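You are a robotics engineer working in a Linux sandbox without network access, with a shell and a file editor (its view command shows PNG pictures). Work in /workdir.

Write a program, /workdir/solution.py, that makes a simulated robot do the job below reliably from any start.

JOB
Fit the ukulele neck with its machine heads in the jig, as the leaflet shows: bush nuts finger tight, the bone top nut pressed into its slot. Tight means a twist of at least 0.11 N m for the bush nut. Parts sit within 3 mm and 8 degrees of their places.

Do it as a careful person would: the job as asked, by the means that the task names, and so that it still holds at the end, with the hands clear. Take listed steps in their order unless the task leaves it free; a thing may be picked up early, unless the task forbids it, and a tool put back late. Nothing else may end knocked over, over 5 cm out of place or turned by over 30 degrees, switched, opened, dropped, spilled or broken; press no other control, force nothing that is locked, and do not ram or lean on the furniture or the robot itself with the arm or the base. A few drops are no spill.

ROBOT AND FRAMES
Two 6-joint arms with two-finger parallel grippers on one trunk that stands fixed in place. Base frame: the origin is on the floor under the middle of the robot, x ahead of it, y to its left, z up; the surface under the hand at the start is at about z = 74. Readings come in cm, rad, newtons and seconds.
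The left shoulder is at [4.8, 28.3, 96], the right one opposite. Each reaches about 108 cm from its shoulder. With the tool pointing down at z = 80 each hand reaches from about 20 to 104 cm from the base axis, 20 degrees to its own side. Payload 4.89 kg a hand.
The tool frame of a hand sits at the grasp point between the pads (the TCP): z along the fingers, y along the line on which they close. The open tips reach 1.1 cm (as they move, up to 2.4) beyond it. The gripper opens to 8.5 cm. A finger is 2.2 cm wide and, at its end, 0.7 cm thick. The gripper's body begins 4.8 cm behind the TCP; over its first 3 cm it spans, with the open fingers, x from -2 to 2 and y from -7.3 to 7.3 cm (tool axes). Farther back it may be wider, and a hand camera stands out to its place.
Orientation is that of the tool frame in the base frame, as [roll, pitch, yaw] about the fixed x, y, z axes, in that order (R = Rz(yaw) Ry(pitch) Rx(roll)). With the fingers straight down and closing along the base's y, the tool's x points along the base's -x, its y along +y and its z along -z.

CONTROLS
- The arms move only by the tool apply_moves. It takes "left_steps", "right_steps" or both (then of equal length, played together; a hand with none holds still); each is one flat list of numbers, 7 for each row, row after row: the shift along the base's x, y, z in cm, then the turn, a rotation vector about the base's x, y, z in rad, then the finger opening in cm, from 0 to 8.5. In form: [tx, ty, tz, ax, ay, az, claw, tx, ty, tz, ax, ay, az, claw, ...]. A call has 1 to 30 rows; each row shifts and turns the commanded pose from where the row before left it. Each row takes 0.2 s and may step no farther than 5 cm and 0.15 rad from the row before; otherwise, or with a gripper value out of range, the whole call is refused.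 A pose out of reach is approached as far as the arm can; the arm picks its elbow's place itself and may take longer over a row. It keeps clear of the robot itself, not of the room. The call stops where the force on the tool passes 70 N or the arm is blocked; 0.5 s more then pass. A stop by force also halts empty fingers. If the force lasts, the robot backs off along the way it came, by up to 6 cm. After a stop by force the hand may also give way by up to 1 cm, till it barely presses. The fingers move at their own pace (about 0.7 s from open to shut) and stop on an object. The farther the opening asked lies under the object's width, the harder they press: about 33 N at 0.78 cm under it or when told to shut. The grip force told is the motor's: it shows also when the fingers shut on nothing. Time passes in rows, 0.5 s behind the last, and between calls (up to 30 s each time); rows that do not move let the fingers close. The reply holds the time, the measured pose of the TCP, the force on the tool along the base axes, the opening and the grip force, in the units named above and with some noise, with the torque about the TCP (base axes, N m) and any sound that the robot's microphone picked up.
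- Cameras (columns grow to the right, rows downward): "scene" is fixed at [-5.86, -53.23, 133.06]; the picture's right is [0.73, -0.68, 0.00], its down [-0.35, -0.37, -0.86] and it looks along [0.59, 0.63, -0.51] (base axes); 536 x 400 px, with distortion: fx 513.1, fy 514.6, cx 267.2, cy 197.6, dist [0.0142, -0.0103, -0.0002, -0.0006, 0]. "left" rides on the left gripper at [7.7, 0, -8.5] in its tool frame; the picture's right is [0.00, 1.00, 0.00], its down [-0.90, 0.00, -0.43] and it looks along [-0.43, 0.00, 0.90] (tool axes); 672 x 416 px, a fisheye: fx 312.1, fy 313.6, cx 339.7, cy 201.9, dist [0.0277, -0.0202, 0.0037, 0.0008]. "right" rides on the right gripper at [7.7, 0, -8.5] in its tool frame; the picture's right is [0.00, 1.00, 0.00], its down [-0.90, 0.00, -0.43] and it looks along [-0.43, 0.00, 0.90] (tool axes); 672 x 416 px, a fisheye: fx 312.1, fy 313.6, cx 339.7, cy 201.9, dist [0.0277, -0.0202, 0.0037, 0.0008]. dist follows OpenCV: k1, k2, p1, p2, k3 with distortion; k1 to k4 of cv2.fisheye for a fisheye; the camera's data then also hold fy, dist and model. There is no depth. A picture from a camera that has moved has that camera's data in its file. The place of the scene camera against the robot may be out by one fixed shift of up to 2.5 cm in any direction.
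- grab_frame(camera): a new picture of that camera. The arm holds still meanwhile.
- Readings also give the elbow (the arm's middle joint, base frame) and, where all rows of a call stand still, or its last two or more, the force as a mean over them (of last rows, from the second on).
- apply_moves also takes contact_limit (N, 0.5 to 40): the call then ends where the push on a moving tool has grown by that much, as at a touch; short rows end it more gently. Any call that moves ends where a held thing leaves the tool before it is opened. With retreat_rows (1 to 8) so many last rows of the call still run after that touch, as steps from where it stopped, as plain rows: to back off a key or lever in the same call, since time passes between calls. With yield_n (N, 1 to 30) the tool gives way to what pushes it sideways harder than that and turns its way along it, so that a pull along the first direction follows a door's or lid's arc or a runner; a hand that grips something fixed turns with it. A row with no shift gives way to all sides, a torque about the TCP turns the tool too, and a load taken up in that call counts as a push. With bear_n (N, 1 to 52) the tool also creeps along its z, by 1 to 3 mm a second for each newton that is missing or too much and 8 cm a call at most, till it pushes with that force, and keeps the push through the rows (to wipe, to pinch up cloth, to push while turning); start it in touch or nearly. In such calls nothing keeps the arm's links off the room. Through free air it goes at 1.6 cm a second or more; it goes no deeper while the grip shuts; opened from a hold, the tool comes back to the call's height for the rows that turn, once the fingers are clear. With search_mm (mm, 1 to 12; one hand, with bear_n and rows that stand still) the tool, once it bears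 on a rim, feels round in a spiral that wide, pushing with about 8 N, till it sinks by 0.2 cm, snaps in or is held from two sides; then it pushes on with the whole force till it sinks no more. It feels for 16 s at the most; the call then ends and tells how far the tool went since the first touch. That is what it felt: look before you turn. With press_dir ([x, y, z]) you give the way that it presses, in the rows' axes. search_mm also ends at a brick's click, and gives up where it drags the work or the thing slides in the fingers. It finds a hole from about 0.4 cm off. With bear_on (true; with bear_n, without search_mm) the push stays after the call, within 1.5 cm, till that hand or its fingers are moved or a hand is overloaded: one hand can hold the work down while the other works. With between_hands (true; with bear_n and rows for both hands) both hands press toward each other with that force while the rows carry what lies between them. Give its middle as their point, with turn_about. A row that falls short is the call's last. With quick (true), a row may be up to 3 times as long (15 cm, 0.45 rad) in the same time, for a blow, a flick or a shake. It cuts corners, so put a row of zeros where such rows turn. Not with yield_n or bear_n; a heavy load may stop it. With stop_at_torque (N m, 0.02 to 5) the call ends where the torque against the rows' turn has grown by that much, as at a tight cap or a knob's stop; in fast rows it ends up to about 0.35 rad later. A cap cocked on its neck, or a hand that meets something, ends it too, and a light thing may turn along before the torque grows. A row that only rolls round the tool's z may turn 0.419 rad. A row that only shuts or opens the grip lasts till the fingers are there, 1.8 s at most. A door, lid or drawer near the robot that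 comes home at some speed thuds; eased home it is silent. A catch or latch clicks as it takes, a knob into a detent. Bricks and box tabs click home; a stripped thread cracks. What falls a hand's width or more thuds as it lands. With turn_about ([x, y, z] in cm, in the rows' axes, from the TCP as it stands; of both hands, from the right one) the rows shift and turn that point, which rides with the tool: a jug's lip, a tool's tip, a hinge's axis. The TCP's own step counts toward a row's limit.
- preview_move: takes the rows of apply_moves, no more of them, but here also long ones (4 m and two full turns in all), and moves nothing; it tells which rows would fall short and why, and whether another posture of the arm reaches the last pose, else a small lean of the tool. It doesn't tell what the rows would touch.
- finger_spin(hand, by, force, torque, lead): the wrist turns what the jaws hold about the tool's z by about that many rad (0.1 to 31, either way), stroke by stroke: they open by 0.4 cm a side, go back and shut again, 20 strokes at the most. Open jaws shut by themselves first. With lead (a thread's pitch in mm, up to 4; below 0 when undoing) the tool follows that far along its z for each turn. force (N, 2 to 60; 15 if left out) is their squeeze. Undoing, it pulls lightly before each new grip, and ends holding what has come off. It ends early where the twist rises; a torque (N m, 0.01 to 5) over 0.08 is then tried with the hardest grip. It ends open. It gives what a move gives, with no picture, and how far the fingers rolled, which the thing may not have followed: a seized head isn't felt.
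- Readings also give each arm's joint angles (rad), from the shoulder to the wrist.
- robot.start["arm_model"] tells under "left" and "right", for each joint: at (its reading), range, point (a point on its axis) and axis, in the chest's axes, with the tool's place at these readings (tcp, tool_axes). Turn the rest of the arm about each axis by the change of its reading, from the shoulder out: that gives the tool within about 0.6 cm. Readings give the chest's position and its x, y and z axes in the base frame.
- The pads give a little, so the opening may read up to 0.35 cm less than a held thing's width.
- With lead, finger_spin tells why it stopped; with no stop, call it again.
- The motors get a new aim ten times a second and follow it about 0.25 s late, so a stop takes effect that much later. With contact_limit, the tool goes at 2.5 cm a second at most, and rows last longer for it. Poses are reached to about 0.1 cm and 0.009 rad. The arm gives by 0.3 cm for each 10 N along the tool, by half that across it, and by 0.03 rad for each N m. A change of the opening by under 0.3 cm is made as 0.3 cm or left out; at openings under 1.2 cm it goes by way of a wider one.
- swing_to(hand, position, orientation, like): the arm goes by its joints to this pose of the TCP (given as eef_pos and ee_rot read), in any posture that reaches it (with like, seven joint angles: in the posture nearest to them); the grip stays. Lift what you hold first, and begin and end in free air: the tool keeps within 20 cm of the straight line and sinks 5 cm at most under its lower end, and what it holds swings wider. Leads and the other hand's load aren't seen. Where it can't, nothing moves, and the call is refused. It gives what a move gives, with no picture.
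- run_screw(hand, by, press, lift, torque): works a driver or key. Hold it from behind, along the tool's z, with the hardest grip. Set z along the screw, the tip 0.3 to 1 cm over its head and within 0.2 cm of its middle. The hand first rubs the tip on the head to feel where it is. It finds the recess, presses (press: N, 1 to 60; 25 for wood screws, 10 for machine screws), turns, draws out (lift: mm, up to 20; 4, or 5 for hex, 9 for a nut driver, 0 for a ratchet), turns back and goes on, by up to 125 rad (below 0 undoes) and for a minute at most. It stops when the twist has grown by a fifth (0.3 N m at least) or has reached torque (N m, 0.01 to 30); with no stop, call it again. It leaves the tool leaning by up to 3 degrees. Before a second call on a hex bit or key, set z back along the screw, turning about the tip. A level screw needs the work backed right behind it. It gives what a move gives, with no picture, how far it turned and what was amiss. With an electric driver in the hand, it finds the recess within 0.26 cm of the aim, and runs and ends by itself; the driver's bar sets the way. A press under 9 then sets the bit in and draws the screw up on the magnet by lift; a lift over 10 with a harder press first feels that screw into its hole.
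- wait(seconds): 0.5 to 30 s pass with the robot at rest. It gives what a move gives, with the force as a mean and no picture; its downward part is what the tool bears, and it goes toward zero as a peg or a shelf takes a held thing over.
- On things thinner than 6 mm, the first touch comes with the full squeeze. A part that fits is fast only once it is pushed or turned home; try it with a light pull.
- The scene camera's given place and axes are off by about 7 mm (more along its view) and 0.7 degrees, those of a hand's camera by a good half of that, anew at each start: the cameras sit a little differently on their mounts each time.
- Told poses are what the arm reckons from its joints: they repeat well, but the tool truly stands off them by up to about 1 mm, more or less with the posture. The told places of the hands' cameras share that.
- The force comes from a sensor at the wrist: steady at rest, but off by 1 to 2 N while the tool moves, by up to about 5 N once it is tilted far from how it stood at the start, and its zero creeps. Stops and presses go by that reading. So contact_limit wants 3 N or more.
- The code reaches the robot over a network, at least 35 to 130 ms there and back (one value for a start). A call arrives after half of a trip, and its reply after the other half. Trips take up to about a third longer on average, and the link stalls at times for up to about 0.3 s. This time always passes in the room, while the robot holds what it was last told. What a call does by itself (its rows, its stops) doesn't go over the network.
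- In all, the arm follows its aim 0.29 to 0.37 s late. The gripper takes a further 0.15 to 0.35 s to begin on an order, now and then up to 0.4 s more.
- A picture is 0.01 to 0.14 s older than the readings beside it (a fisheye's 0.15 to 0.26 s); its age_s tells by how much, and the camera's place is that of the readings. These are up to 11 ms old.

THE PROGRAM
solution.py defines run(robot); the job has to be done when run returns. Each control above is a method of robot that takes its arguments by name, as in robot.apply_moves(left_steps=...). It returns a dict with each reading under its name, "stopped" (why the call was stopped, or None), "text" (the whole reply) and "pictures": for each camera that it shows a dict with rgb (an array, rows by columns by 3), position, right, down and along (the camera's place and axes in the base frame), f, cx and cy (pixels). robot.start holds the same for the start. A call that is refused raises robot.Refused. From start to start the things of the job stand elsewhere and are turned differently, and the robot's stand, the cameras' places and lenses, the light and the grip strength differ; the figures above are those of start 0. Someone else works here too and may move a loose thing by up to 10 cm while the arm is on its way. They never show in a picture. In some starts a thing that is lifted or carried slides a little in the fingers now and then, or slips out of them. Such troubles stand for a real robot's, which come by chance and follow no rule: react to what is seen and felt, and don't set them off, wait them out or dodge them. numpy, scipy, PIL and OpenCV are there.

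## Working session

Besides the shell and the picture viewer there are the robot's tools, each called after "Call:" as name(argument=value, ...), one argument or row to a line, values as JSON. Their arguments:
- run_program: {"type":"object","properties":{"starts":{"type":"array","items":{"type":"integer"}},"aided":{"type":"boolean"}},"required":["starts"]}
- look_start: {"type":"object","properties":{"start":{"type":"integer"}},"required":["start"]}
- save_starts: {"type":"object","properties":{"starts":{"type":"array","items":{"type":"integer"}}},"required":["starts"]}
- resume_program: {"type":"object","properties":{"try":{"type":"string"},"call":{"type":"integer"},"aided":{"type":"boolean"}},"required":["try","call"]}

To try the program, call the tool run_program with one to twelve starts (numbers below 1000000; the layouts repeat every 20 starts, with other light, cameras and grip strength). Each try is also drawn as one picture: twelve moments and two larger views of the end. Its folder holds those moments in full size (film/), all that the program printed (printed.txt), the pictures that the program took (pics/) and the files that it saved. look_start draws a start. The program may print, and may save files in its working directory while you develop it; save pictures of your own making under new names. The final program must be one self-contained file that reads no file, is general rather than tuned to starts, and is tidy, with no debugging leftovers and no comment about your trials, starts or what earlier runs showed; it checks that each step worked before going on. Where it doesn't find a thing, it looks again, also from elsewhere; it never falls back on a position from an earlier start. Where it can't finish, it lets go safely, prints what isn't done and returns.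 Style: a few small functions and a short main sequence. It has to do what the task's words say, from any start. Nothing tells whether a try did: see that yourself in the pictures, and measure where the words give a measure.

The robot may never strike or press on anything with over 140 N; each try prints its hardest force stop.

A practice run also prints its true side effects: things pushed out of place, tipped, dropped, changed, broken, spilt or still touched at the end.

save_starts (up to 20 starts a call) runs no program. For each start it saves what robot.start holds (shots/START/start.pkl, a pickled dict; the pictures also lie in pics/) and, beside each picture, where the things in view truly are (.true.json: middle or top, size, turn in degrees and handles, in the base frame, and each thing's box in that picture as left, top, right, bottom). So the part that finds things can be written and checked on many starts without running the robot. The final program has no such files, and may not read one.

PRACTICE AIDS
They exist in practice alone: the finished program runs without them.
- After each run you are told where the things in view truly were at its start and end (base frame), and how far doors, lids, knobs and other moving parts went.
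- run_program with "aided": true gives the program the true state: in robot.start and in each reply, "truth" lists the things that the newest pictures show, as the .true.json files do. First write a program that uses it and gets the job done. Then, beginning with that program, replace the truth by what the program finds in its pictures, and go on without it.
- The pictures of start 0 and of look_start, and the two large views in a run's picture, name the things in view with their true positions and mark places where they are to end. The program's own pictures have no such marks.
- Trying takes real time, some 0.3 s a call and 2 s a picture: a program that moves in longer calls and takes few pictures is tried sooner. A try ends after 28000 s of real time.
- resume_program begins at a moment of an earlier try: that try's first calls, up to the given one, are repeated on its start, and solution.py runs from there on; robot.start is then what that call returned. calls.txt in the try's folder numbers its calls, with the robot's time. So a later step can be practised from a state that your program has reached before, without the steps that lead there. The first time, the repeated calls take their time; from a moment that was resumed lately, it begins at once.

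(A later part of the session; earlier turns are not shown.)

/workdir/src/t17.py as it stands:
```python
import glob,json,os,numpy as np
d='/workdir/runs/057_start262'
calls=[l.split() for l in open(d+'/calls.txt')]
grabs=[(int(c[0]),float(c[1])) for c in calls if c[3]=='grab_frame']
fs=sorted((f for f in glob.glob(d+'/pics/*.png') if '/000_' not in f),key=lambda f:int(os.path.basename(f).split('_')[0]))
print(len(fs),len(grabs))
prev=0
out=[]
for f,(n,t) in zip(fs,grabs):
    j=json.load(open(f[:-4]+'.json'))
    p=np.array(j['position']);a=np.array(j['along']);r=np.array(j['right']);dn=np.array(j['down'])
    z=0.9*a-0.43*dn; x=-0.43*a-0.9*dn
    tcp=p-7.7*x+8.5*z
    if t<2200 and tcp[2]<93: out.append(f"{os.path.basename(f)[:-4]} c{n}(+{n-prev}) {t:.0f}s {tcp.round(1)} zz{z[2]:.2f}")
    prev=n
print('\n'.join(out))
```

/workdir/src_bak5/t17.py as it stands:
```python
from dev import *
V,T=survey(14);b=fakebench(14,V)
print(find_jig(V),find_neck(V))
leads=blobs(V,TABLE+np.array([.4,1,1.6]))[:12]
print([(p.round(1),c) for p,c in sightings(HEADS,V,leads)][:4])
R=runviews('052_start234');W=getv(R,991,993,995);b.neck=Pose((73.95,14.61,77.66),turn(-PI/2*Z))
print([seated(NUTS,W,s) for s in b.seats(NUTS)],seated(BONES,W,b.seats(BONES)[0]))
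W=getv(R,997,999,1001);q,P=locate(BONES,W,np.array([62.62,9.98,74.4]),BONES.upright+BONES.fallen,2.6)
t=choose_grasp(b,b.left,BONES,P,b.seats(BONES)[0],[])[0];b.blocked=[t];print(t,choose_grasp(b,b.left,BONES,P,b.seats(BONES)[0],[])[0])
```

Call:
run_program(
  starts=[288,289,290,291,293,294,295,296,298,299],
)

```text
start 288: the program ran to its end; ended at 1850 s after 770 calls; force stops 0; side effects: none; picture: runs/060_start288/film.png
truly, at the start (base frame, cm): ukulele neck middle [47.3, -8.1, 76.7], turned -89.0 degrees; machine head middle [60.9, 17.7, 76.3], turned -89.0 degrees; bush washer middle [58.3, -12.5, 75.7], turned -90.0 degrees; machine head middle [55.9, 26.4, 76.3], turned 71.0 degrees; bush washer middle [58.3, -16.7, 75.7], turned -90.0 degrees; machine head middle [58.5, 10.3, 76.3], turned -85.0 degrees; bush washer middle [58.3, -20.9, 75.7], turned -90.0 degrees; machine head middle [59.2, 1.1, 76.3], turned 66.0 degrees; bush washer middle [58.3, -25.1, 75.7], turned -90.0 degrees; bush nut middle [48.8, -33.8, 74.4], turned 0.0 degrees; bush nut middle [64.1, -35.7, 74.4], turned -82.0 degrees; bush nut middle [40.8, -7.7, 74.4], turned -30.0 degrees; bush nut middle [55.9, -6.3, 74.4], turned -22.0 degrees; bone top nut middle [52.5, -34.6, 74.5], turned 14.0 degrees; back plate middle [67.0, -53.0, 74.8], turned -90.0 degrees; new board middle [57.5, -55.0, 75.2], turned -90.0 degrees
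truly, at the end (base frame, cm): ukulele neck middle [69.1, -10.2, 77.5], turned -90.0 degrees; machine head middle [72.5, 7.0, 77.5], turned -92.0 degrees; bush washer middle [71.1, 7.2, 77.8], turned -119.0 degrees; machine head middle [65.5, 7.4, 77.5], turned 88.0 degrees; bush washer middle [66.9, 2.0, 77.8], turned -119.0 degrees; machine head middle [72.5, 1.8, 77.5], turned -91.0 degrees; bush washer middle [66.9, 7.3, 77.8], turned -119.0 degrees; machine head middle [65.5, 2.2, 77.5], turned 89.0 degrees; bush washer middle [71.1, 2.0, 77.8], turned -123.0 degrees; bush nut middle [66.9, 7.2, 78.3], turned -78.0 degrees; bush nut middle [71.1, 7.2, 78.3], turned 43.0 degrees; bush nut middle [66.9, 2.0, 78.3], turned -78.0 degrees; bush nut middle [71.1, 2.0, 78.3], turned -136.0 degrees; bone top nut middle [69.0, -1.7, 78.6], turned 90.0 degrees; blue mailer right front ear middle [45.3, 46.3, 74.1], turned to -0.0 degrees (shut 90.0, open 0.0); blue mailer front wall middle [45.2, 56.5, 74.1], turned to 0.0 degrees (shut 90.0, open 0.0)
truly, parts that move: blue mailer right front ear turns from 90 (shut) to 0 (open) degrees: -0 at the start, -0 to -0 on the way, -0 at the end; blue mailer front wall turns from 90 (shut) to 0 (open) degrees: 0 at the start, 0 to 0 on the way, 0 at the end; blue mailer right wall top turns from 90 (shut) to 0 (open) degrees: -0 at the start, -0 to -0 on the way, -0 at the end; blue mailer right inner wall turns from 90 (shut) to 0 (open) degrees: -0 at the start, -0 to -0 on the way, -0 at the end; blue mailer right lid wing turns from 90 (shut) to 0 (open) degrees: 0 at the start, 0 to 0 on the way, 0 at the end; blue mailer right outer wall turns from 90 (shut) to 0 (open) degrees: -0 at the start, -0 to -0 on the way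, -0 at the end; blue mailer right back ear turns from 90 (shut) to 0 (open) degrees: 0 at the start, 0 to 0 on the way, 0 at the end
Done: machine heads into the jig
Done: neck onto the posts
Done: washers onto the posts
Done: bush nuts onto the posts
Done: bush nuts tight
Done: bone nut into its slot

start 289: the program ran to its end; ended at 1931 s after 801 calls; force stops 0; side effects: none; picture: runs/060_start289/film.png
truly, at the start (base frame, cm): ukulele neck middle [44.4, 4.9, 76.7], turned -86.0 degrees; machine head middle [63.4, 31.3, 76.3], turned -96.0 degrees; bush washer middle [58.3, 2.5, 75.7], turned -90.0 degrees; machine head middle [53.6, 16.0, 76.3], turned -125.0 degrees; bush washer middle [58.3, -1.7, 75.7], turned -90.0 degrees; machine head middle [52.6, 30.4, 76.3], turned 166.0 degrees; bush washer middle [58.3, -5.9, 75.7], turned -90.0 degrees; machine head middle [56.7, 9.7, 76.3], turned -94.0 degrees; bush washer middle [58.3, -10.1, 75.7], turned -90.0 degrees; bush nut middle [61.8, 1.5, 74.4], turned -52.0 degrees; bush nut middle [59.9, 18.1, 74.4], turned -145.0 degrees; bush nut middle [52.2, -17.0, 74.9], turned -77.0 degrees; bush nut middle [62.1, -13.5, 74.4], turned -39.0 degrees; bone top nut middle [53.1, -13.9, 75.3], turned -95.0 degrees; address label middle [63.8, 44.0, 81.5], turned -90.0 degrees; label feeder middle [68.1, 44.0, 77.7], turned -90.0 degrees
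truly, at the end (base frame, cm): ukulele neck middle [69.0, 4.8, 77.5], turned -90.0 degrees; machine head middle [72.5, 22.0, 77.5], turned -92.0 degrees; bush washer middle [66.9, 22.2, 77.8], turned -119.0 degrees; machine head middle [65.5, 17.2, 77.5], turned 88.0 degrees; bush washer middle [66.9, 17.0, 77.8], turned -58.0 degrees; machine head middle [72.5, 16.8, 77.5], turned -92.0 degrees; bush washer middle [71.1, 17.0, 77.8], turned -121.0 degrees; machine head middle [65.5, 22.4, 77.5], turned 88.0 degrees; bush washer middle [71.0, 22.2, 77.8], turned -122.0 degrees; bush nut middle [66.9, 22.2, 78.3], turned -79.0 degrees; bush nut middle [66.9, 17.0, 78.3], turned 162.0 degrees; bush nut middle [71.1, 22.2, 78.3], turned -82.0 degrees; bush nut middle [71.1, 17.0, 78.3], turned 109.0 degrees; bone top nut middle [69.0, 13.3, 78.6], turned 90.0 degrees; phaser pedal middle [60.0, -56.0, 78.3], turned -90.0 degrees; blue mailer right inner wall middle [53.2, 53.9, 74.1], turned to -0.0 degrees (shut 90.0, open 0.0)
truly, parts that move: blue mailer right inner wall turns from 90 (shut) to 0 (open) degrees: -0 at the start, -0 to -0 on the way, -0 at the end
Done: machine heads into the jig
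Done: neck onto the posts
Trying again: stopped in row 4 (left hand): the held thing left the tool; the commanded pose is now the measured one
Done: washers onto the posts
Trying again: a bush nut isn't where it was last seen
Done: bush nuts onto the posts
Done: bush nuts tight
Done: bone nut into its slot

start 290: the program ran to its end; ended at 1750 s after 754 calls; force stops 0; side effects: none; picture: runs/060_start290/film.png
truly, at the start (base frame, cm): ukulele neck middle [40.4, -9.4, 76.7], turned -87.0 degrees; machine head middle [38.8, 18.6, 76.3], turned -139.0 degrees; bush washer middle [53.9, -8.5, 75.7], turned -87.0 degrees; machine head middle [52.4, 15.4, 76.3], turned -113.0 degrees; bush washer middle [54.1, -12.7, 75.7], turned -87.0 degrees; machine head middle [52.5, 24.9, 76.3], turned -156.0 degrees; bush washer middle [54.3, -16.9, 75.7], turned -87.0 degrees; machine head middle [50.7, 5.6, 76.3], turned 172.0 degrees; bush washer middle [54.6, -21.1, 75.7], turned -87.0 degrees; bush nut middle [57.1, 0.2, 74.4], turned -153.0 degrees; bush nut middle [56.3, 8.8, 74.4], turned -132.0 degrees; bush nut middle [52.6, -2.6, 74.4], turned 12.0 degrees; bush nut middle [50.0, -12.9, 75.2], turned -119.0 degrees; bone top nut middle [47.7, -6.4, 74.5], turned -179.0 degrees; address label middle [58.8, 34.0, 81.5], turned -90.0 degrees; label feeder middle [63.1, 34.0, 77.7], turned -90.0 degrees
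truly, at the end (base frame, cm): ukulele neck middle [64.0, -5.2, 77.5], turned -90.0 degrees; machine head middle [67.5, 6.8, 77.5], turned -90.0 degrees; bush washer middle [61.9, 12.2, 77.8], turned 60.0 degrees; machine head middle [60.4, 12.4, 77.5], turned 89.0 degrees; bush washer middle [66.1, 12.2, 77.8], turned -119.0 degrees; machine head middle [60.5, 7.2, 77.5], turned 89.0 degrees; bush washer middle [66.1, 7.1, 77.8], turned 61.0 degrees; machine head middle [67.5, 12.0, 77.5], turned -91.0 degrees; bush washer middle [61.9, 7.0, 77.8], turned 61.0 degrees; bush nut middle [61.9, 12.2, 78.3], turned -17.0 degrees; bush nut middle [66.1, 12.2, 78.3], turned -10.0 degrees; bush nut middle [61.9, 7.0, 78.3], turned 163.0 degrees; bush nut middle [66.1, 7.0, 78.3], turned 163.0 degrees; bone top nut middle [64.0, 3.3, 78.6], turned 90.0 degrees; new board middle [52.5, -50.0, 75.2], turned -90.0 degrees; blue mailer right inner wall middle [48.2, 43.9, 74.1], turned to -0.0 degrees (shut 90.0, open 0.0)
truly, parts that move: blue mailer right outer wall turns from 90 (shut) to 0 (open) degrees: -0 at the start, -0 to -0 on the way, -0 at the end; blue mailer right wall top turns from 90 (shut) to 0 (open) degrees: -0 at the start, -0 to -0 on the way, -0 at the end; blue mailer right inner wall turns from 90 (shut) to 0 (open) degrees: -0 at the start, -0 to -0 on the way, -0 at the end
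Done: machine heads into the jig
Done: neck onto the posts
Done: washers onto the posts
Done: bush nuts onto the posts
Done: bush nuts tight
Done: bone nut into its slot

start 291: the program ran to its end; ended at 2017 s after 1469 calls; force stops 0; side effects: none; picture: runs/060_start291/film.png
truly, at the start (base frame, cm): ukulele neck middle [42.5, -29.2, 76.8], turned -111.0 degrees; machine head middle [49.4, 18.6, 76.3], turned -89.0 degrees; bush washer middle [52.3, -13.4, 75.7], turned -94.0 degrees; machine head middle [49.5, 4.1, 76.3], turned -112.0 degrees; bush washer middle [52.0, -17.6, 75.7], turned -94.0 degrees; machine head middle [56.7, 7.0, 76.3], turned 3.0 degrees; bush washer middle [51.7, -21.8, 75.7], turned -94.0 degrees; machine head middle [50.5, -2.0, 76.3], turned -95.0 degrees; bush washer middle [51.5, -26.0, 75.7], turned -94.0 degrees; bush nut middle [61.1, 16.7, 74.4], turned 51.0 degrees; bush nut middle [56.3, 17.0, 74.4], turned -130.0 degrees; bush nut middle [56.9, -20.2, 74.4], turned 151.0 degrees; bush nut middle [57.2, -3.6, 74.4], turned -152.0 degrees; bone top nut middle [49.3, -30.7, 75.3], turned -4.0 degrees; address label middle [58.8, 29.0, 81.5], turned -90.0 degrees; back plate middle [62.0, -53.0, 74.8], turned -90.0 degrees
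truly, at the end (base frame, cm): ukulele neck middle [63.9, -10.2, 77.5], turned -91.0 degrees; machine head middle [67.6, 7.0, 77.5], turned -90.0 degrees; bush washer middle [66.1, 2.0, 77.8], turned -120.0 degrees; machine head middle [67.6, 1.8, 77.5], turned -90.0 degrees; bush washer middle [62.0, 7.2, 77.8], turned -120.0 degrees; machine head middle [60.5, 7.4, 77.5], turned 90.0 degrees; bush washer middle [61.9, 2.0, 77.8], turned 58.0 degrees; machine head middle [60.5, 2.2, 77.5], turned 89.0 degrees; bush washer middle [64.8, 0.5, 78.0], turned 111.0 degrees; bush nut middle [61.1, 16.7, 74.4], turned 51.0 degrees; bush nut middle [56.3, 17.0, 74.4], turned -130.0 degrees; bush nut middle [56.9, -20.2, 74.4], turned 151.0 degrees; bush nut middle [57.2, -3.6, 74.4], turned -152.0 degrees; bone top nut middle [49.3, -30.7, 75.3], turned -4.0 degrees; new board middle [52.5, -55.0, 75.2], turned -90.0 degrees; blue mailer right outer wall middle [48.2, 45.3, 74.1], turned to -0.0 degrees (shut 90.0, open 0.0)
truly, parts that move: blue mailer right outer wall turns from 90 (shut) to 0 (open) degrees: -0 at the start, -0 to -0 on the way, -0 at the end; blue mailer right front ear turns from 90 (shut) to 0 (open) degrees: -0 at the start, -0 to -0 on the way, -0 at the end; blue mailer right wall top turns from 90 (shut) to 0 (open) degrees: -0 at the start, -0 to -0 on the way, -0 at the end; blue mailer right inner wall turns from 90 (shut) to 0 (open) degrees: -0 at the start, -0 to -0 on the way, -0 at the end; blue mailer right lid wing turns from 90 (shut) to 0 (open) degrees: 0 at the start, 0 to 0 on the way, 0 at the end; blue mailer tuck flap turns from 90 (shut) to 0 (open) degrees: -0 at the start, -0 to -0 on the way, -0 at the end; blue mailer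 lid turns from 90 (shut) to 0 (open) degrees: -0 at the start, -0 to -0 on the way, -0 at the end
Done: machine heads into the jig
Done: neck onto the posts
Trying again: stopped in row 1 (left hand): the held thing left the tool; the commanded pose is now the measured one
Trying again: a washer isn't where it was last seen
Trying again: a washer isn't where it was last seen
Trying again: the part has slipped out
Trying again: the neck isn't seen in its place
Trying again: the neck isn't seen in its place
Trying again: the neck isn't seen in its place
Trying again: the neck isn't seen in its place
Trying again: the neck isn't seen in its place
Trying again: the neck isn't seen in its place
Trying again: the neck isn't seen in its place
Trying again: the neck isn't seen in its place
Trying again: the neck isn't seen in its place
Trying again: the neck isn't seen in its place
Trying again: the neck isn't seen in its place
Trying again: a washer isn't where it was last seen
Trying again: the part has slipped out
Not done: washers onto the posts; bush nuts onto the posts; bush nuts tight; bone nut into its slot

start 293: the program ran to its end; ended at 2020 s after 887 calls; force stops 0; side effects: none; picture: runs/060_start293/film.png
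truly, at the start (base frame, cm): ukulele neck middle [48.9, 1.4, 76.7], turned -86.0 degrees; machine head middle [66.5, 32.5, 76.3], turned 151.0 degrees; bush washer middle [63.3, 2.5, 75.7], turned -90.0 degrees; machine head middle [59.0, 17.6, 76.3], turned -12.0 degrees; bush washer middle [63.3, -1.7, 75.7], turned -90.0 degrees; machine head middle [49.0, 28.1, 76.3], turned 141.0 degrees; bush washer middle [63.3, -5.9, 75.7], turned -90.0 degrees; machine head middle [60.5, 11.2, 76.3], turned -89.0 degrees; bush washer middle [63.3, -10.1, 75.7], turned -90.0 degrees; bush nut middle [59.5, 6.6, 74.4], turned 112.0 degrees; bush nut middle [66.8, 10.3, 74.4], turned -94.0 degrees; bush nut middle [67.2, -18.0, 74.4], turned 57.0 degrees; bush nut middle [60.2, -18.9, 74.8], turned 12.0 degrees; bone top nut middle [65.6, -14.4, 75.2], turned -87.0 degrees; address label middle [68.8, 44.0, 81.5], turned -90.0 degrees; label feeder middle [73.1, 44.0, 77.7], turned -90.0 degrees
truly, at the end (base frame, cm): ukulele neck middle [74.1, 4.8, 77.5], turned -90.0 degrees; machine head middle [77.6, 16.8, 77.5], turned -91.0 degrees; bush washer middle [76.1, 22.2, 77.8], turned -117.0 degrees; machine head middle [77.5, 22.0, 77.5], turned -92.0 degrees; bush washer middle [71.9, 22.2, 77.8], turned -123.0 degrees; machine head middle [70.5, 17.2, 77.5], turned 88.0 degrees; bush washer middle [71.9, 17.0, 77.8], turned 62.0 degrees; machine head middle [70.4, 22.4, 77.5], turned 89.0 degrees; bush washer middle [76.1, 17.0, 77.8], turned -120.0 degrees; bush nut middle [76.1, 17.0, 78.3], turned -12.0 degrees; bush nut middle [71.9, 17.0, 78.3], turned -139.0 degrees; bush nut middle [71.9, 22.2, 78.3], turned 168.0 degrees; bush nut middle [76.1, 22.2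, 78.3], turned 64.0 degrees; bone top nut middle [74.0, 13.3, 78.6], turned -90.0 degrees; phaser pedal middle [65.0, -56.0, 78.3], turned -90.0 degrees; address label middle [68.8, 44.0, 81.5], turned -90.0 degrees
truly, parts that move: blue mailer right front ear turns from 90 (shut) to 0 (open) degrees: -0 at the start, -0 to -0 on the way, -0 at the end; blue mailer right inner wall turns from 90 (shut) to 0 (open) degrees: -0 at the start, -0 to -0 on the way, -0 at the end; blue mailer right wall top turns from 90 (shut) to 0 (open) degrees: -0 at the start, -0 to -0 on the way, -0 at the end; blue mailer right outer wall turns from 90 (shut) to 0 (open) degrees: -0 at the start, -0 to -0 on the way, -0 at the end
Done: machine heads into the jig
Done: neck onto the posts
Done: washers onto the posts
Done: bush nuts onto the posts
Done: bush nuts tight
Done: bone nut into its slot

start 294: the program ran to its end; ended at 2346 s after 1026 calls; force stops 0; side effects: none; picture: runs/060_start294/film.png
truly, at the start (base frame, cm): ukulele neck middle [55.0, -20.4, 76.5], turned -92.0 degrees; machine head middle [63.8, 21.7, 76.3], turned -53.0 degrees; bush washer middle [63.3, -2.5, 75.7], turned -90.0 degrees; machine head middle [61.2, 12.2, 76.3], turned -176.0 degrees; bush washer middle [63.3, -6.7, 75.7], turned -90.0 degrees; machine head middle [51.0, 30.3, 76.3], turned 47.0 degrees; bush washer middle [63.3, -10.9, 75.7], turned -90.0 degrees; machine head middle [62.9, 4.0, 76.3], turned -179.0 degrees; bush washer middle [63.3, -15.1, 75.7], turned -90.0 degrees; bush nut middle [45.3, 3.3, 74.4], turned -91.0 degrees; bush nut middle [45.0, -5.6, 74.4], turned 143.0 degrees; bush nut middle [67.4, 5.8, 74.4], turned -59.0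 degrees; bone top nut middle [65.7, -24.1, 75.0], turned -150.0 degrees; new board middle [62.5, -45.0, 75.2], turned -90.0 degrees; address label middle [68.8, 39.0, 81.5], turned -90.0 degrees; neck stand middle [51.0, -1.8, 74.8], turned -90.0 degrees
truly, at the end (base frame, cm): ukulele neck middle [74.1, -0.2, 77.5], turned -90.0 degrees; machine head middle [70.5, 12.2, 77.5], turned 88.0 degrees; bush washer middle [71.9, 12.0, 77.8], turned -149.0 degrees; machine head middle [77.5, 11.8, 77.5], turned -92.0 degrees; bush washer middle [76.1, 17.2, 77.8], turned 56.0 degrees; machine head middle [70.5, 17.4, 77.5], turned 89.0 degrees; bush washer middle [71.9, 17.2, 77.8], turned -121.0 degrees; machine head middle [77.5, 17.0, 77.5], turned -92.0 degrees; bush washer middle [76.1, 12.0, 77.8], turned -128.0 degrees; bush nut middle [71.9, 17.2, 78.3], turned 40.0 degrees; bush nut middle [76.1, 17.2, 78.3], turned 100.0 degrees; bush nut middle [71.9, 12.0, 78.3], turned 43.0 degrees; bush nut middle [76.1, 12.0, 78.3], turned 161.0 degrees; bone top nut middle [74.0, 8.3, 78.6], turned -90.0 degrees; blue mailer right inner wall middle [58.2, 48.9, 74.1], turned to -0.0 degrees (shut 90.0, open 0.0); blue mailer right wall top middle [58.2, 52.0, 74.1], turned to -0.0 degrees (shut 90.0, open 0.0)
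truly, parts that move: blue mailer right front ear turns from 90 (shut) to 0 (open) degrees: -0 at the start, -0 to -0 on the way, -0 at the end; blue mailer right inner wall turns from 90 (shut) to 0 (open) degrees: -0 at the start, -0 to -0 on the way, -0 at the end; blue mailer right wall top turns from 90 (shut) to 0 (open) degrees: -0 at the start, -0 to -0 on the way, -0 at the end
Done: machine heads into the jig
Done: neck onto the posts
Trying again: stopped in row 1 (left hand): the held thing left the tool; the commanded pose is now the measured one
Trying again: stopped in row 1 (left hand): the held thing left the tool; the commanded pose is now the measured one
Done: washers onto the posts
Done: bush nuts onto the posts
Done: bush nuts tight
Done: bone nut into its slot

start 295: the program ran to its end; ended at 1866 s after 801 calls; force stops 0; side effects: none; picture: runs/060_start295/film.png
truly, at the start (base frame, cm): ukulele neck middle [49.9, -8.2, 76.8], turned 97.0 degrees; machine head middle [51.7, 29.9, 76.3], turned -65.0 degrees; bush washer middle [63.3, 7.5, 75.7], turned -90.0 degrees; machine head middle [63.8, 43.4, 76.3], turned -15.0 degrees; bush washer middle [63.3, 3.3, 75.7], turned -90.0 degrees; machine head middle [60.3, 26.4, 76.3], turned 115.0 degrees; bush washer middle [63.3, -0.9, 75.7], turned -90.0 degrees; machine head middle [60.2, 15.0, 76.3], turned -104.0 degrees; bush washer middle [63.3, -5.1, 75.7], turned -90.0 degrees; bush nut middle [64.8, -8.9, 75.2], turned 135.0 degrees; bush nut middle [55.8, -15.9, 74.4], turned 110.0 degrees; bush nut middle [67.4, -5.2, 74.4], turned 56.0 degrees; bush nut middle [56.9, -10.7, 74.4], turned 165.0 degrees; bone top nut middle [64.2, -15.1, 74.5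], turned -5.0 degrees; address label middle [68.8, 49.0, 81.5], turned -90.0 degrees; new board middle [62.5, -35.0, 75.2], turned -90.0 degrees
truly, at the end (base frame, cm): ukulele neck middle [74.0, 9.8, 77.5], turned -90.0 degrees; machine head middle [70.5, 27.4, 77.5], turned 89.0 degrees; bush washer middle [76.1, 27.2, 77.8], turned -97.0 degrees; machine head middle [77.5, 27.0, 77.5], turned -92.0 degrees; bush washer middle [71.9, 22.0, 77.8], turned -120.0 degrees; machine head middle [70.5, 22.2, 77.5], turned 89.0 degrees; bush washer middle [76.1, 22.0, 77.8], turned 61.0 degrees; machine head middle [77.5, 21.8, 77.5], turned -92.0 degrees; bush washer middle [71.9, 27.2, 77.8], turned -92.0 degrees; bush nut middle [76.1, 27.2, 78.3], turned -49.0 degrees; bush nut middle [71.9, 27.2, 78.3], turned 174.0 degrees; bush nut middle [76.1, 22.0, 78.3], turned -140.0 degrees; bush nut middle [71.9, 22.0, 78.3], turned -68.0 degrees; bone top nut middle [74.0, 18.3, 78.6], turned 90.0 degrees; phaser pedal middle [65.0, -51.0, 78.3], turned -90.0 degrees; blue mailer right inner wall middle [58.2, 58.9, 74.1], turned to -0.0 degrees (shut 90.0, open 0.0)
truly, parts that move: blue mailer right inner wall turns from 90 (shut) to 0 (open) degrees: -0 at the start, -0 to -0 on the way, -0 at the end
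Trying again: stopped in row 12 (left hand): the held thing left the tool; the commanded pose is now the measured one
Done: machine heads into the jig
Done: neck onto the posts
Done: washers onto the posts
Done: bush nuts onto the posts
Done: bush nuts tight
Done: bone nut into its slot

start 296: the program ran to its end; ended at 1670 s after 633 calls; force stops 0; side effects: none; picture: runs/060_start296/film.png
truly, at the start (base frame, cm): ukulele neck middle [41.0, -0.2, 76.7], turned -90.0 degrees; machine head middle [54.8, 8.7, 76.3], turned -108.0 degrees; bush washer middle [53.3, -2.5, 75.7], turned -90.0 degrees; machine head middle [39.2, 28.3, 76.3], turned 157.0 degrees; bush washer middle [53.3, -6.7, 75.7], turned -90.0 degrees; machine head middle [50.5, 15.3, 76.3], turned 46.0 degrees; bush washer middle [53.3, -10.9, 75.7], turned -90.0 degrees; machine head middle [56.9, 19.8, 76.3], turned -175.0 degrees; bush washer middle [53.3, -15.1, 75.7], turned -90.0 degrees; bush nut middle [57.2, -21.6, 74.4], turned 87.0 degrees; bush nut middle [54.6, 29.0, 74.4], turned -14.0 degrees; bush nut middle [53.1, 3.9, 74.4], turned 141.0 degrees; bush nut middle [34.9, -7.8, 74.4], turned -69.0 degrees; bone top nut middle [48.7, -19.1, 75.3], turned 123.0 degrees; address label middle [58.8, 39.0, 81.5], turned -90.0 degrees; back plate middle [62.0, -43.0, 74.8], turned -90.0 degrees
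truly, at the end (base frame, cm): ukulele neck middle [64.0, -0.2, 77.5], turned -90.0 degrees; machine head middle [60.5, 12.2, 77.5], turned 89.0 degrees; bush washer middle [61.9, 12.0, 77.8], turned 61.0 degrees; machine head middle [67.5, 17.0, 77.5], turned -92.0 degrees; bush washer middle [66.1, 17.2, 77.8], turned -119.0 degrees; machine head middle [60.5, 17.4, 77.5], turned 89.0 degrees; bush washer middle [66.1, 12.0, 77.8], turned -122.0 degrees; machine head middle [67.5, 11.8, 77.5], turned -92.0 degrees; bush washer middle [61.9, 17.2, 77.8], turned -113.0 degrees; bush nut middle [61.9, 17.2, 78.3], turned -140.0 degrees; bush nut middle [66.1, 12.0, 78.3], turned -80.0 degrees; bush nut middle [61.9, 12.0, 78.3], turned -18.0 degrees; bush nut middle [66.1, 17.2, 78.3], turned -140.0 degrees; bone top nut middle [64.0, 8.3, 78.6], turned 90.0 degrees; blue mailer right inner wall middle [48.2, 48.9, 74.1], turned to -0.0 degrees (shut 90.0, open 0.0); blue mailer right wall top middle [48.2, 52.0, 74.1], turned to -0.0 degrees (shut 90.0, open 0.0)
truly, parts that move: blue mailer right inner wall turns from 90 (shut) to 0 (open) degrees: -0 at the start, -0 to -0 on the way, -0 at the end; blue mailer right wall top turns from 90 (shut) to 0 (open) degrees: -0 at the start, -0 to -0 on the way, -0 at the end
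Done: machine heads into the jig
Done: neck onto the posts
Done: washers onto the posts
Done: bush nuts onto the posts
Done: bush nuts tight
Done: bone nut into its slot

start 298: the program ran to its end; ended at 2131 s after 1006 calls; force stops 0; side effects: none; picture: runs/060_start298/film.png
truly, at the start (base frame, cm): ukulele neck middle [51.7, -1.4, 76.7], turned -92.0 degrees; machine head middle [60.1, 19.8, 76.3], turned -159.0 degrees; bush washer middle [63.3, -2.5, 75.7], turned -90.0 degrees; machine head middle [60.8, 30.2, 76.3], turned 136.0 degrees; bush washer middle [63.3, -6.7, 75.7], turned -90.0 degrees; machine head middle [71.6, 28.5, 76.3], turned -7.0 degrees; bush washer middle [63.3, -10.9, 75.7], turned -90.0 degrees; machine head middle [61.8, 10.0, 76.3], turned -99.0 degrees; bush washer middle [63.3, -15.1, 75.7], turned -90.0 degrees; bush nut middle [62.9, 4.1, 74.4], turned -108.0 degrees; bush nut middle [44.8, -3.6, 74.4], turned -119.0 degrees; bush nut middle [58.3, -16.6, 75.2], turned 15.0 degrees; bush nut middle [67.1, -22.4, 74.4], turned -152.0 degrees; bone top nut middle [52.5, -24.4, 74.5], turned 94.0 degrees; back plate middle [72.0, -43.0, 74.8], turned -90.0 degrees; new board middle [62.5, -45.0, 75.2], turned -90.0 degrees
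truly, at the end (base frame, cm): ukulele neck middle [74.0, -0.2, 77.5], turned -90.0 degrees; machine head middle [70.5, 12.2, 77.5], turned 89.0 degrees; bush washer middle [71.9, 17.2, 77.8], turned -132.0 degrees; machine head middle [77.6, 11.8, 77.5], turned -91.0 degrees; bush washer middle [71.9, 12.0, 77.8], turned -112.0 degrees; machine head middle [77.5, 17.0, 77.5], turned -92.0 degrees; bush washer middle [76.1, 12.0, 77.8], turned 60.0 degrees; machine head middle [70.5, 17.4, 77.5], turned 89.0 degrees; bush washer middle [76.1, 17.2, 77.8], turned -121.0 degrees; bush nut middle [76.1, 12.0, 78.3], turned -141.0 degrees; bush nut middle [71.9, 17.2, 78.3], turned 161.0 degrees; bush nut middle [76.1, 17.2, 78.3], turned 169.0 degrees; bush nut middle [71.9, 12.0, 78.3], turned 45.0 degrees; bone top nut middle [74.0, 8.3, 78.6], turned -90.0 degrees; blue mailer right inner wall middle [58.2, 48.9, 74.1], turned to -0.0 degrees (shut 90.0, open 0.0); new board middle [62.5, -45.0, 75.2], turned -90.0 degrees
truly, parts that move: blue mailer right front ear turns from 90 (shut) to 0 (open) degrees: -0 at the start, -0 to -0 on the way, -0 at the end; blue mailer right inner wall turns from 90 (shut) to 0 (open) degrees: -0 at the start, -0 to -0 on the way, -0 at the end; blue mailer right wall top turns from 90 (shut) to 0 (open) degrees: -0 at the start, -0 to -0 on the way, -0 at the end
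Trying again: a machine head isn't where it was last seen
Done: machine heads into the jig
Done: neck onto the posts
Done: washers onto the posts
Done: bush nuts onto the posts
Done: bush nuts tight
Done: bone nut into its slot

start 299: the program ran to its end; ended at 1903 s after 811 calls; force stops 0; side effects: none; picture: runs/060_start299/film.png
truly, at the start (base frame, cm): ukulele neck middle [46.5, -1.2, 76.7], turned -91.0 degrees; machine head middle [49.8, 27.7, 76.3], turned -2.0 degrees; bush washer middle [58.3, -7.5, 75.7], turned -90.0 degrees; machine head middle [61.9, 23.3, 76.3], turned 21.0 degrees; bush washer middle [58.3, -11.7, 75.7], turned -90.0 degrees; machine head middle [54.6, 19.1, 76.3], turned 11.0 degrees; bush washer middle [58.3, -15.9, 75.7], turned -90.0 degrees; machine head middle [54.9, 5.4, 76.3], turned -26.0 degrees; bush washer middle [58.3, -20.1, 75.7], turned -90.0 degrees; bush nut middle [38.2, 5.1, 74.4], turned -118.0 degrees; bush nut middle [62.4, -4.0, 74.4], turned 79.0 degrees; bush nut middle [60.1, 0.3, 74.4], turned -131.0 degrees; bush nut middle [59.2, -26.7, 75.2], turned -155.0 degrees; bone top nut middle [53.8, -8.0, 75.3], turned 117.0 degrees; address label middle [63.8, 34.0, 81.5], turned -90.0 degrees; label feeder middle [68.1, 34.0, 77.7], turned -90.0 degrees
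truly, at the end (base frame, cm): ukulele neck middle [69.1, -5.2, 77.5], turned -90.0 degrees; machine head middle [65.5, 12.4, 77.5], turned 89.0 degrees; bush washer middle [66.9, 12.2, 77.8], turned -122.0 degrees; machine head middle [65.5, 7.2, 77.5], turned 89.0 degrees; bush washer middle [71.1, 7.0, 77.8], turned -112.0 degrees; machine head middle [72.5, 12.0, 77.5], turned -92.0 degrees; bush washer middle [71.1, 12.2, 77.8], turned -123.0 degrees; machine head middle [72.5, 6.8, 77.5], turned -92.0 degrees; bush washer middle [66.9, 7.0, 77.8], turned -80.0 degrees; bush nut middle [71.1, 12.2, 78.3], turned 44.0 degrees; bush nut middle [66.9, 12.2, 78.3], turned -136.0 degrees; bush nut middle [71.1, 7.0, 78.3], turned -138.0 degrees; bush nut middle [66.9, 7.0, 78.3], turned 163.0 degrees; bone top nut middle [69.1, 3.3, 78.6], turned -90.0 degrees; blue mailer right front ear middle [45.3, 51.3, 74.1], turned to -0.0 degrees (shut 90.0, open 0.0); blue mailer right outer wall middle [53.2, 50.3, 74.1], turned to -0.0 degrees (shut 90.0, open 0.0)
truly, parts that move: blue mailer right front ear turns from 90 (shut) to 0 (open) degrees: -0 at the start, -0 to -0 on the way, -0 at the end; blue mailer right outer wall turns from 90 (shut) to 0 (open) degrees: -0 at the start, -0 to -0 on the way, -0 at the end; blue mailer right inner wall turns from 90 (shut) to 0 (open) degrees: -0 at the start, -0 to -0 on the way, -0 at the end; blue mailer right wall top turns from 90 (shut) to 0 (open) degrees: -0 at the start, -0 to -0 on the way, -0 at the end
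Done: machine heads into the jig
Done: neck onto the posts
Done: washers onto the posts
Done: bush nuts onto the posts
Done: bush nuts tight
Done: bone nut into its slot
```

View /workdir/runs/060_start291/film.png

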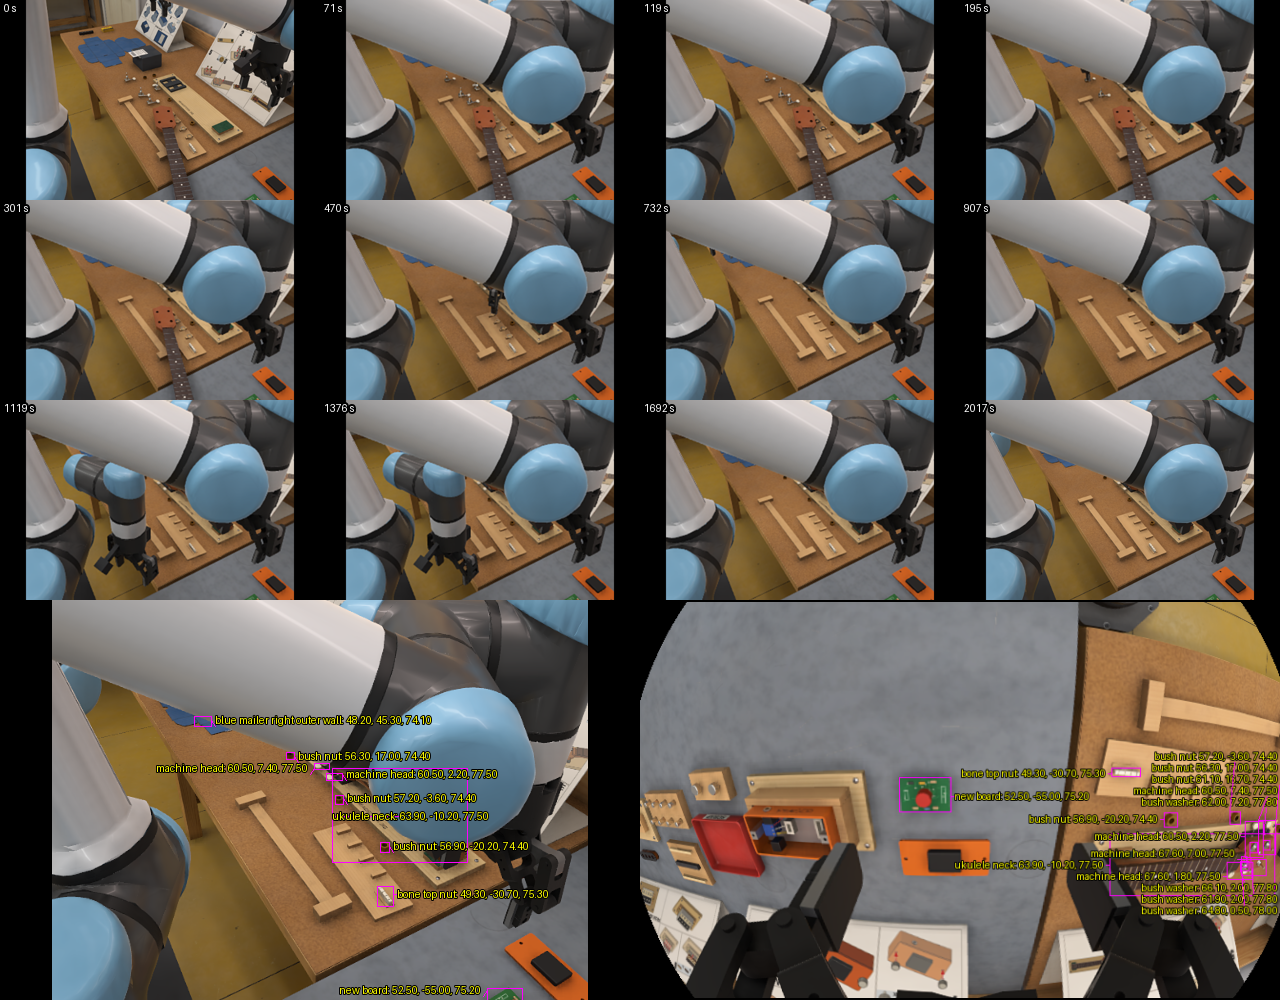

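```bash
cd /workdir && sed -e 's/057_start262/060_start291/' -e 's/t<2200 and tcp\[2\]<93/t>520 and tcp[2]<93/' src/t17.py > src/t21.py && python3 src/t21.py | awk 'NR==1 || !/\(\+2\)/ || (NR%3==0)' | head -130
```

```text
479 479
363_left c321(+2) 523s [ 51.9 -21.9  84. ] zz-1.00
376_left c334(+11) 548s [61.8  2.1 84.1] zz-1.00
387_left c344(+10) 565s [64.   2.6 85. ] zz-1.00
393_left c350(+2) 573s [ 51.5 -26.1  84. ] zz-1.00
410_left c366(+12) 600s [66.   2.  84.1] zz-1.00
448_left c402(+2) 652s [64.   2.6 85.1] zz-1.00
454_left c408(+2) 660s [ 52.3 -13.5  84. ] zz-1.00
465_left c419(+11) 681s [66.   2.1 84. ] zz-1.00
484_left c437(+18) 707s [64.   2.6 85. ] zz-1.00
486_left c439(+2) 709s [64.1  2.7 85. ] zz-1.00
493_left c445(+2) 735s [33.4 35.4 84.2] zz-1.00
529_left c480(+2) 785s [63.9  2.6 85. ] zz-1.00
535_left c486(+2) 795s [66.9 54.5 84.1] zz-1.00
571_left c521(+2) 845s [64.   2.6 85.1] zz-1.00
577_left c527(+2) 852s [64.8  0.6 84.9] zz-1.00
589_left c538(+9) 874s [63.9  2.7 85.1] zz-1.00
591_left c540(+2) 877s [64.   2.6 85. ] zz-1.00
597_left c546(+2) 884s [64.7  0.6 85.1] zz-1.00
607_left c556(+8) 902s [64.   2.6 85. ] zz-1.00
609_left c558(+2) 905s [64.   2.7 85. ] zz-1.00
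616_left c564(+2) 912s [64.8  0.5 85.1] zz-1.00
627_left c575(+9) 932s [63.9  2.7 85. ] zz-1.00
629_left c577(+2) 935s [64.   2.6 85. ] zz-1.00
635_left c583(+2) 942s [64.8  0.5 85. ] zz-1.00
684_left c630(+2) 1017s [64.   2.6 85. ] zz-1.00
690_left c636(+2) 1026s [ 27.2 -35.   84.2] zz-1.00
697_left c643(+5) 1036s [63.9  2.6 85.1] zz-1.00
699_left c645(+2) 1039s [64.   2.6 85. ] zz-1.00
705_left c651(+2) 1046s [ 26.2 -35.3  84. ] zz-1.00
713_left c659(+6) 1057s [64.   2.6 85. ] zz-1.00
715_left c661(+2) 1060s [64.   2.6 85. ] zz-1.00
722_left c667(+2) 1068s [ 27.1 -35.2  84. ] zz-1.00
731_left c676(+7) 1077s [ 26.6 -35.3  83.5] zz-1.00
734_left c679(+3) 1079s [ 26.6 -35.3  83.5] zz-1.00
737_left c682(+3) 1081s [ 26.6 -35.3  83.5] zz-1.00
757_left c702(+5) 1102s [ 26.6 -35.3  83.4] zz-1.00
760_left c705(+3) 1105s [ 26.6 -35.3  83.4] zz-1.00
763_left c708(+3) 1107s [ 26.6 -35.3  83.4] zz-1.00
766_left c711(+3) 1109s [ 26.6 -35.3  83.4] zz-1.00
769_left c714(+3) 1111s [ 26.6 -35.3  83.4] zz-1.00
772_left c717(+3) 1113s [ 26.6 -35.3  83.4] zz-1.00
775_left c720(+3) 1117s [ 26.6 -35.3  83.4] zz-1.00
779_left c723(+3) 1119s [ 26.6 -35.3  83.4] zz-1.00
782_left c726(+3) 1121s [ 26.6 -35.3  83.4] zz-1.00
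802_left c746(+5) 1143s [ 26.6 -35.3  83.4] zz-1.00
805_left c749(+3) 1145s [ 26.6 -35.3  83.4] zz-1.00
808_left c752(+3) 1147s [ 26.6 -35.3  83.4] zz-1.00
811_left c755(+3) 1149s [ 26.6 -35.3  83.4] zz-1.00
814_left c758(+3) 1152s [ 26.6 -35.3  83.4] zz-1.00
817_left c761(+3) 1154s [ 26.6 -35.3  83.4] zz-1.00
820_left c764(+3) 1158s [ 26.6 -35.3  83.4] zz-1.00
823_left c767(+3) 1160s [ 26.6 -35.3  83.4] zz-1.00
826_left c770(+3) 1162s [ 26.6 -35.3  83.4] zz-1.00
845_left c789(+4) 1174s [ 26.6 -35.3  83.4] zz-1.00
848_left c792(+3) 1176s [ 26.6 -35.3  83.4] zz-1.00
852_left c795(+3) 1179s [ 26.6 -35.3  83.4] zz-1.00
855_left c798(+3) 1181s [ 26.6 -35.3  83.4] zz-1.00
858_left c801(+3) 1183s [ 26.6 -35.3  83.4] zz-1.00
861_left c804(+3) 1185s [ 26.6 -35.3  83.4] zz-1.00
864_left c807(+3) 1189s [ 26.6 -35.3  83.4] zz-1.00
867_left c810(+3) 1191s [ 26.6 -35.3  83.4] zz-1.00
870_left c813(+3) 1193s [ 26.6 -35.3  83.4] zz-1.00
890_left c833(+5) 1214s [ 26.6 -35.3  83.7] zz-1.00
893_left c836(+3) 1216s [ 26.6 -35.3  83.7] zz-1.00
896_left c839(+3) 1218s [ 26.6 -35.3  83.7] zz-1.00
899_left c842(+3) 1220s [ 26.6 -35.3  83.7] zz-1.00
902_left c845(+3) 1222s [ 26.6 -35.3  83.7] zz-1.00
905_left c848(+3) 1224s [ 26.6 -35.3  83.7] zz-1.00
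908_left c851(+3) 1229s [ 26.6 -35.3  83.7] zz-1.00
911_left c854(+3) 1231s [ 26.6 -35.3  83.7] zz-1.00
914_left c857(+3) 1233s [ 26.6 -35.3  83.7] zz-1.00
935_left c877(+5) 1255s [ 26.6 -35.4  83.8] zz-1.00
938_left c880(+3) 1257s [ 26.6 -35.4  83.8] zz-1.00
941_left c883(+3) 1259s [ 26.6 -35.4  83.8] zz-1.00
944_left c886(+3) 1262s [ 26.6 -35.4  83.8] zz-1.00
947_left c889(+3) 1264s [ 26.6 -35.4  83.8] zz-1.00
950_left c892(+3) 1266s [ 26.6 -35.4  83.8] zz-1.00
953_left c895(+3) 1270s [ 26.6 -35.4  83.8] zz-1.00
956_left c898(+3) 1272s [ 26.6 -35.4  83.8] zz-1.00
959_left c901(+3) 1274s [ 26.6 -35.4  83.8] zz-1.00
978_left c920(+4) 1287s [ 26.6 -35.4  83.8] zz-1.00
981_left c923(+3) 1289s [ 26.6 -35.4  83.8] zz-1.00
984_left c926(+3) 1291s [ 26.6 -35.4  83.8] zz-1.00
987_left c929(+3) 1293s [ 26.6 -35.4  83.8] zz-1.00
990_left c932(+3) 1295s [ 26.6 -35.4  83.8] zz-1.00
993_left c935(+3) 1297s [ 26.6 -35.4  83.8] zz-1.00
996_left c938(+3) 1301s [ 26.6 -35.4  83.8] zz-1.00
999_left c941(+3) 1303s [ 26.6 -35.4  83.8] zz-1.00
1002_left c944(+3) 1305s [ 26.6 -35.4  83.8] zz-1.00
1023_left c964(+5) 1326s [ 26.6 -35.4  83.9] zz-1.00
1026_left c967(+3) 1328s [ 26.6 -35.4  83.9] zz-1.00
1029_left c970(+3) 1330s [ 26.6 -35.4  83.9] zz-1.00
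1032_left c973(+3) 1332s [ 26.6 -35.4  83.9] zz-1.00
1035_left c976(+3) 1334s [ 26.6 -35.4  83.9] zz-1.00
1038_left c979(+3) 1336s [ 26.6 -35.4  83.9] zz-1.00
1041_left c982(+3) 1340s [ 26.6 -35.4  83.9] zz-1.00
1044_left c985(+3) 1342s [ 26.6 -35.4  83.9] zz-1.00
1047_left c988(+3) 1344s [ 26.6 -35.4  83.9] zz-1.00
1067_left c1008(+5) 1366s [ 26.6 -35.3  83.9] zz-1.00
1070_left c1011(+3) 1368s [ 26.6 -35.3  83.9] zz-1.00
1073_left c1014(+3) 1370s [ 26.6 -35.3  83.9] zz-1.00
1076_left c1017(+3) 1372s [ 26.6 -35.3  83.9] zz-1.00
1079_left c1020(+3) 1374s [ 26.6 -35.3  83.9] zz-1.00
1083_left c1023(+3) 1376s [ 26.6 -35.3  83.9] zz-1.00
1086_left c1026(+3) 1380s [ 26.6 -35.3  83.9] zz-1.00
1089_left c1029(+3) 1383s [ 26.6 -35.3  83.9] zz-1.00
1092_left c1032(+3) 1385s [ 26.6 -35.3  83.9] zz-1.00
1111_left c1051(+4) 1397s [ 26.6 -35.3  83.9] zz-1.00
1114_left c1054(+3) 1400s [ 26.6 -35.3  83.9] zz-1.00
1117_left c1057(+3) 1402s [ 26.6 -35.3  83.9] zz-1.00
1120_left c1060(+3) 1404s [ 26.6 -35.3  83.9] zz-1.00
1123_left c1063(+3) 1406s [ 26.6 -35.3  83.9] zz-1.00
1126_left c1066(+3) 1408s [ 26.6 -35.3  83.9] zz-1.00
1129_left c1069(+3) 1412s [ 26.6 -35.3  83.9] zz-1.00
1132_left c1072(+3) 1414s [ 26.6 -35.3  83.9] zz-1.00
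1135_left c1075(+3) 1416s [ 26.6 -35.3  83.9] zz-1.00
1155_left c1095(+5) 1437s [ 26.6 -35.3  84.1] zz-1.00
1158_left c1098(+3) 1439s [ 26.6 -35.3  84.1] zz-1.00
1161_left c1101(+3) 1441s [ 26.6 -35.3  84.1] zz-1.00
1164_left c1104(+3) 1443s [ 26.6 -35.3  84.1] zz-1.00
1167_left c1107(+3) 1445s [ 26.6 -35.3  84.1] zz-1.00
1170_left c1110(+3) 1447s [ 26.6 -35.3  84.1] zz-1.00
1174_left c1113(+3) 1451s [ 26.6 -35.3  84.1] zz-1.00
1177_left c1116(+3) 1453s [ 26.6 -35.3  84.1] zz-1.00
1180_left c1119(+3) 1456s [ 26.6 -35.3  84.1] zz-1.00
1214_left c1153(+2) 1498s [64.   2.7 85. ] zz-1.00
1221_left c1159(+2) 1527s [52.3 33.1 84. ] zz-1.00
1256_left c1194(+2) 1578s [64.   2.7 85. ] zz-1.00
1262_left c1200(+2) 1586s [64.9  0.5 84.9] zz-1.00
```

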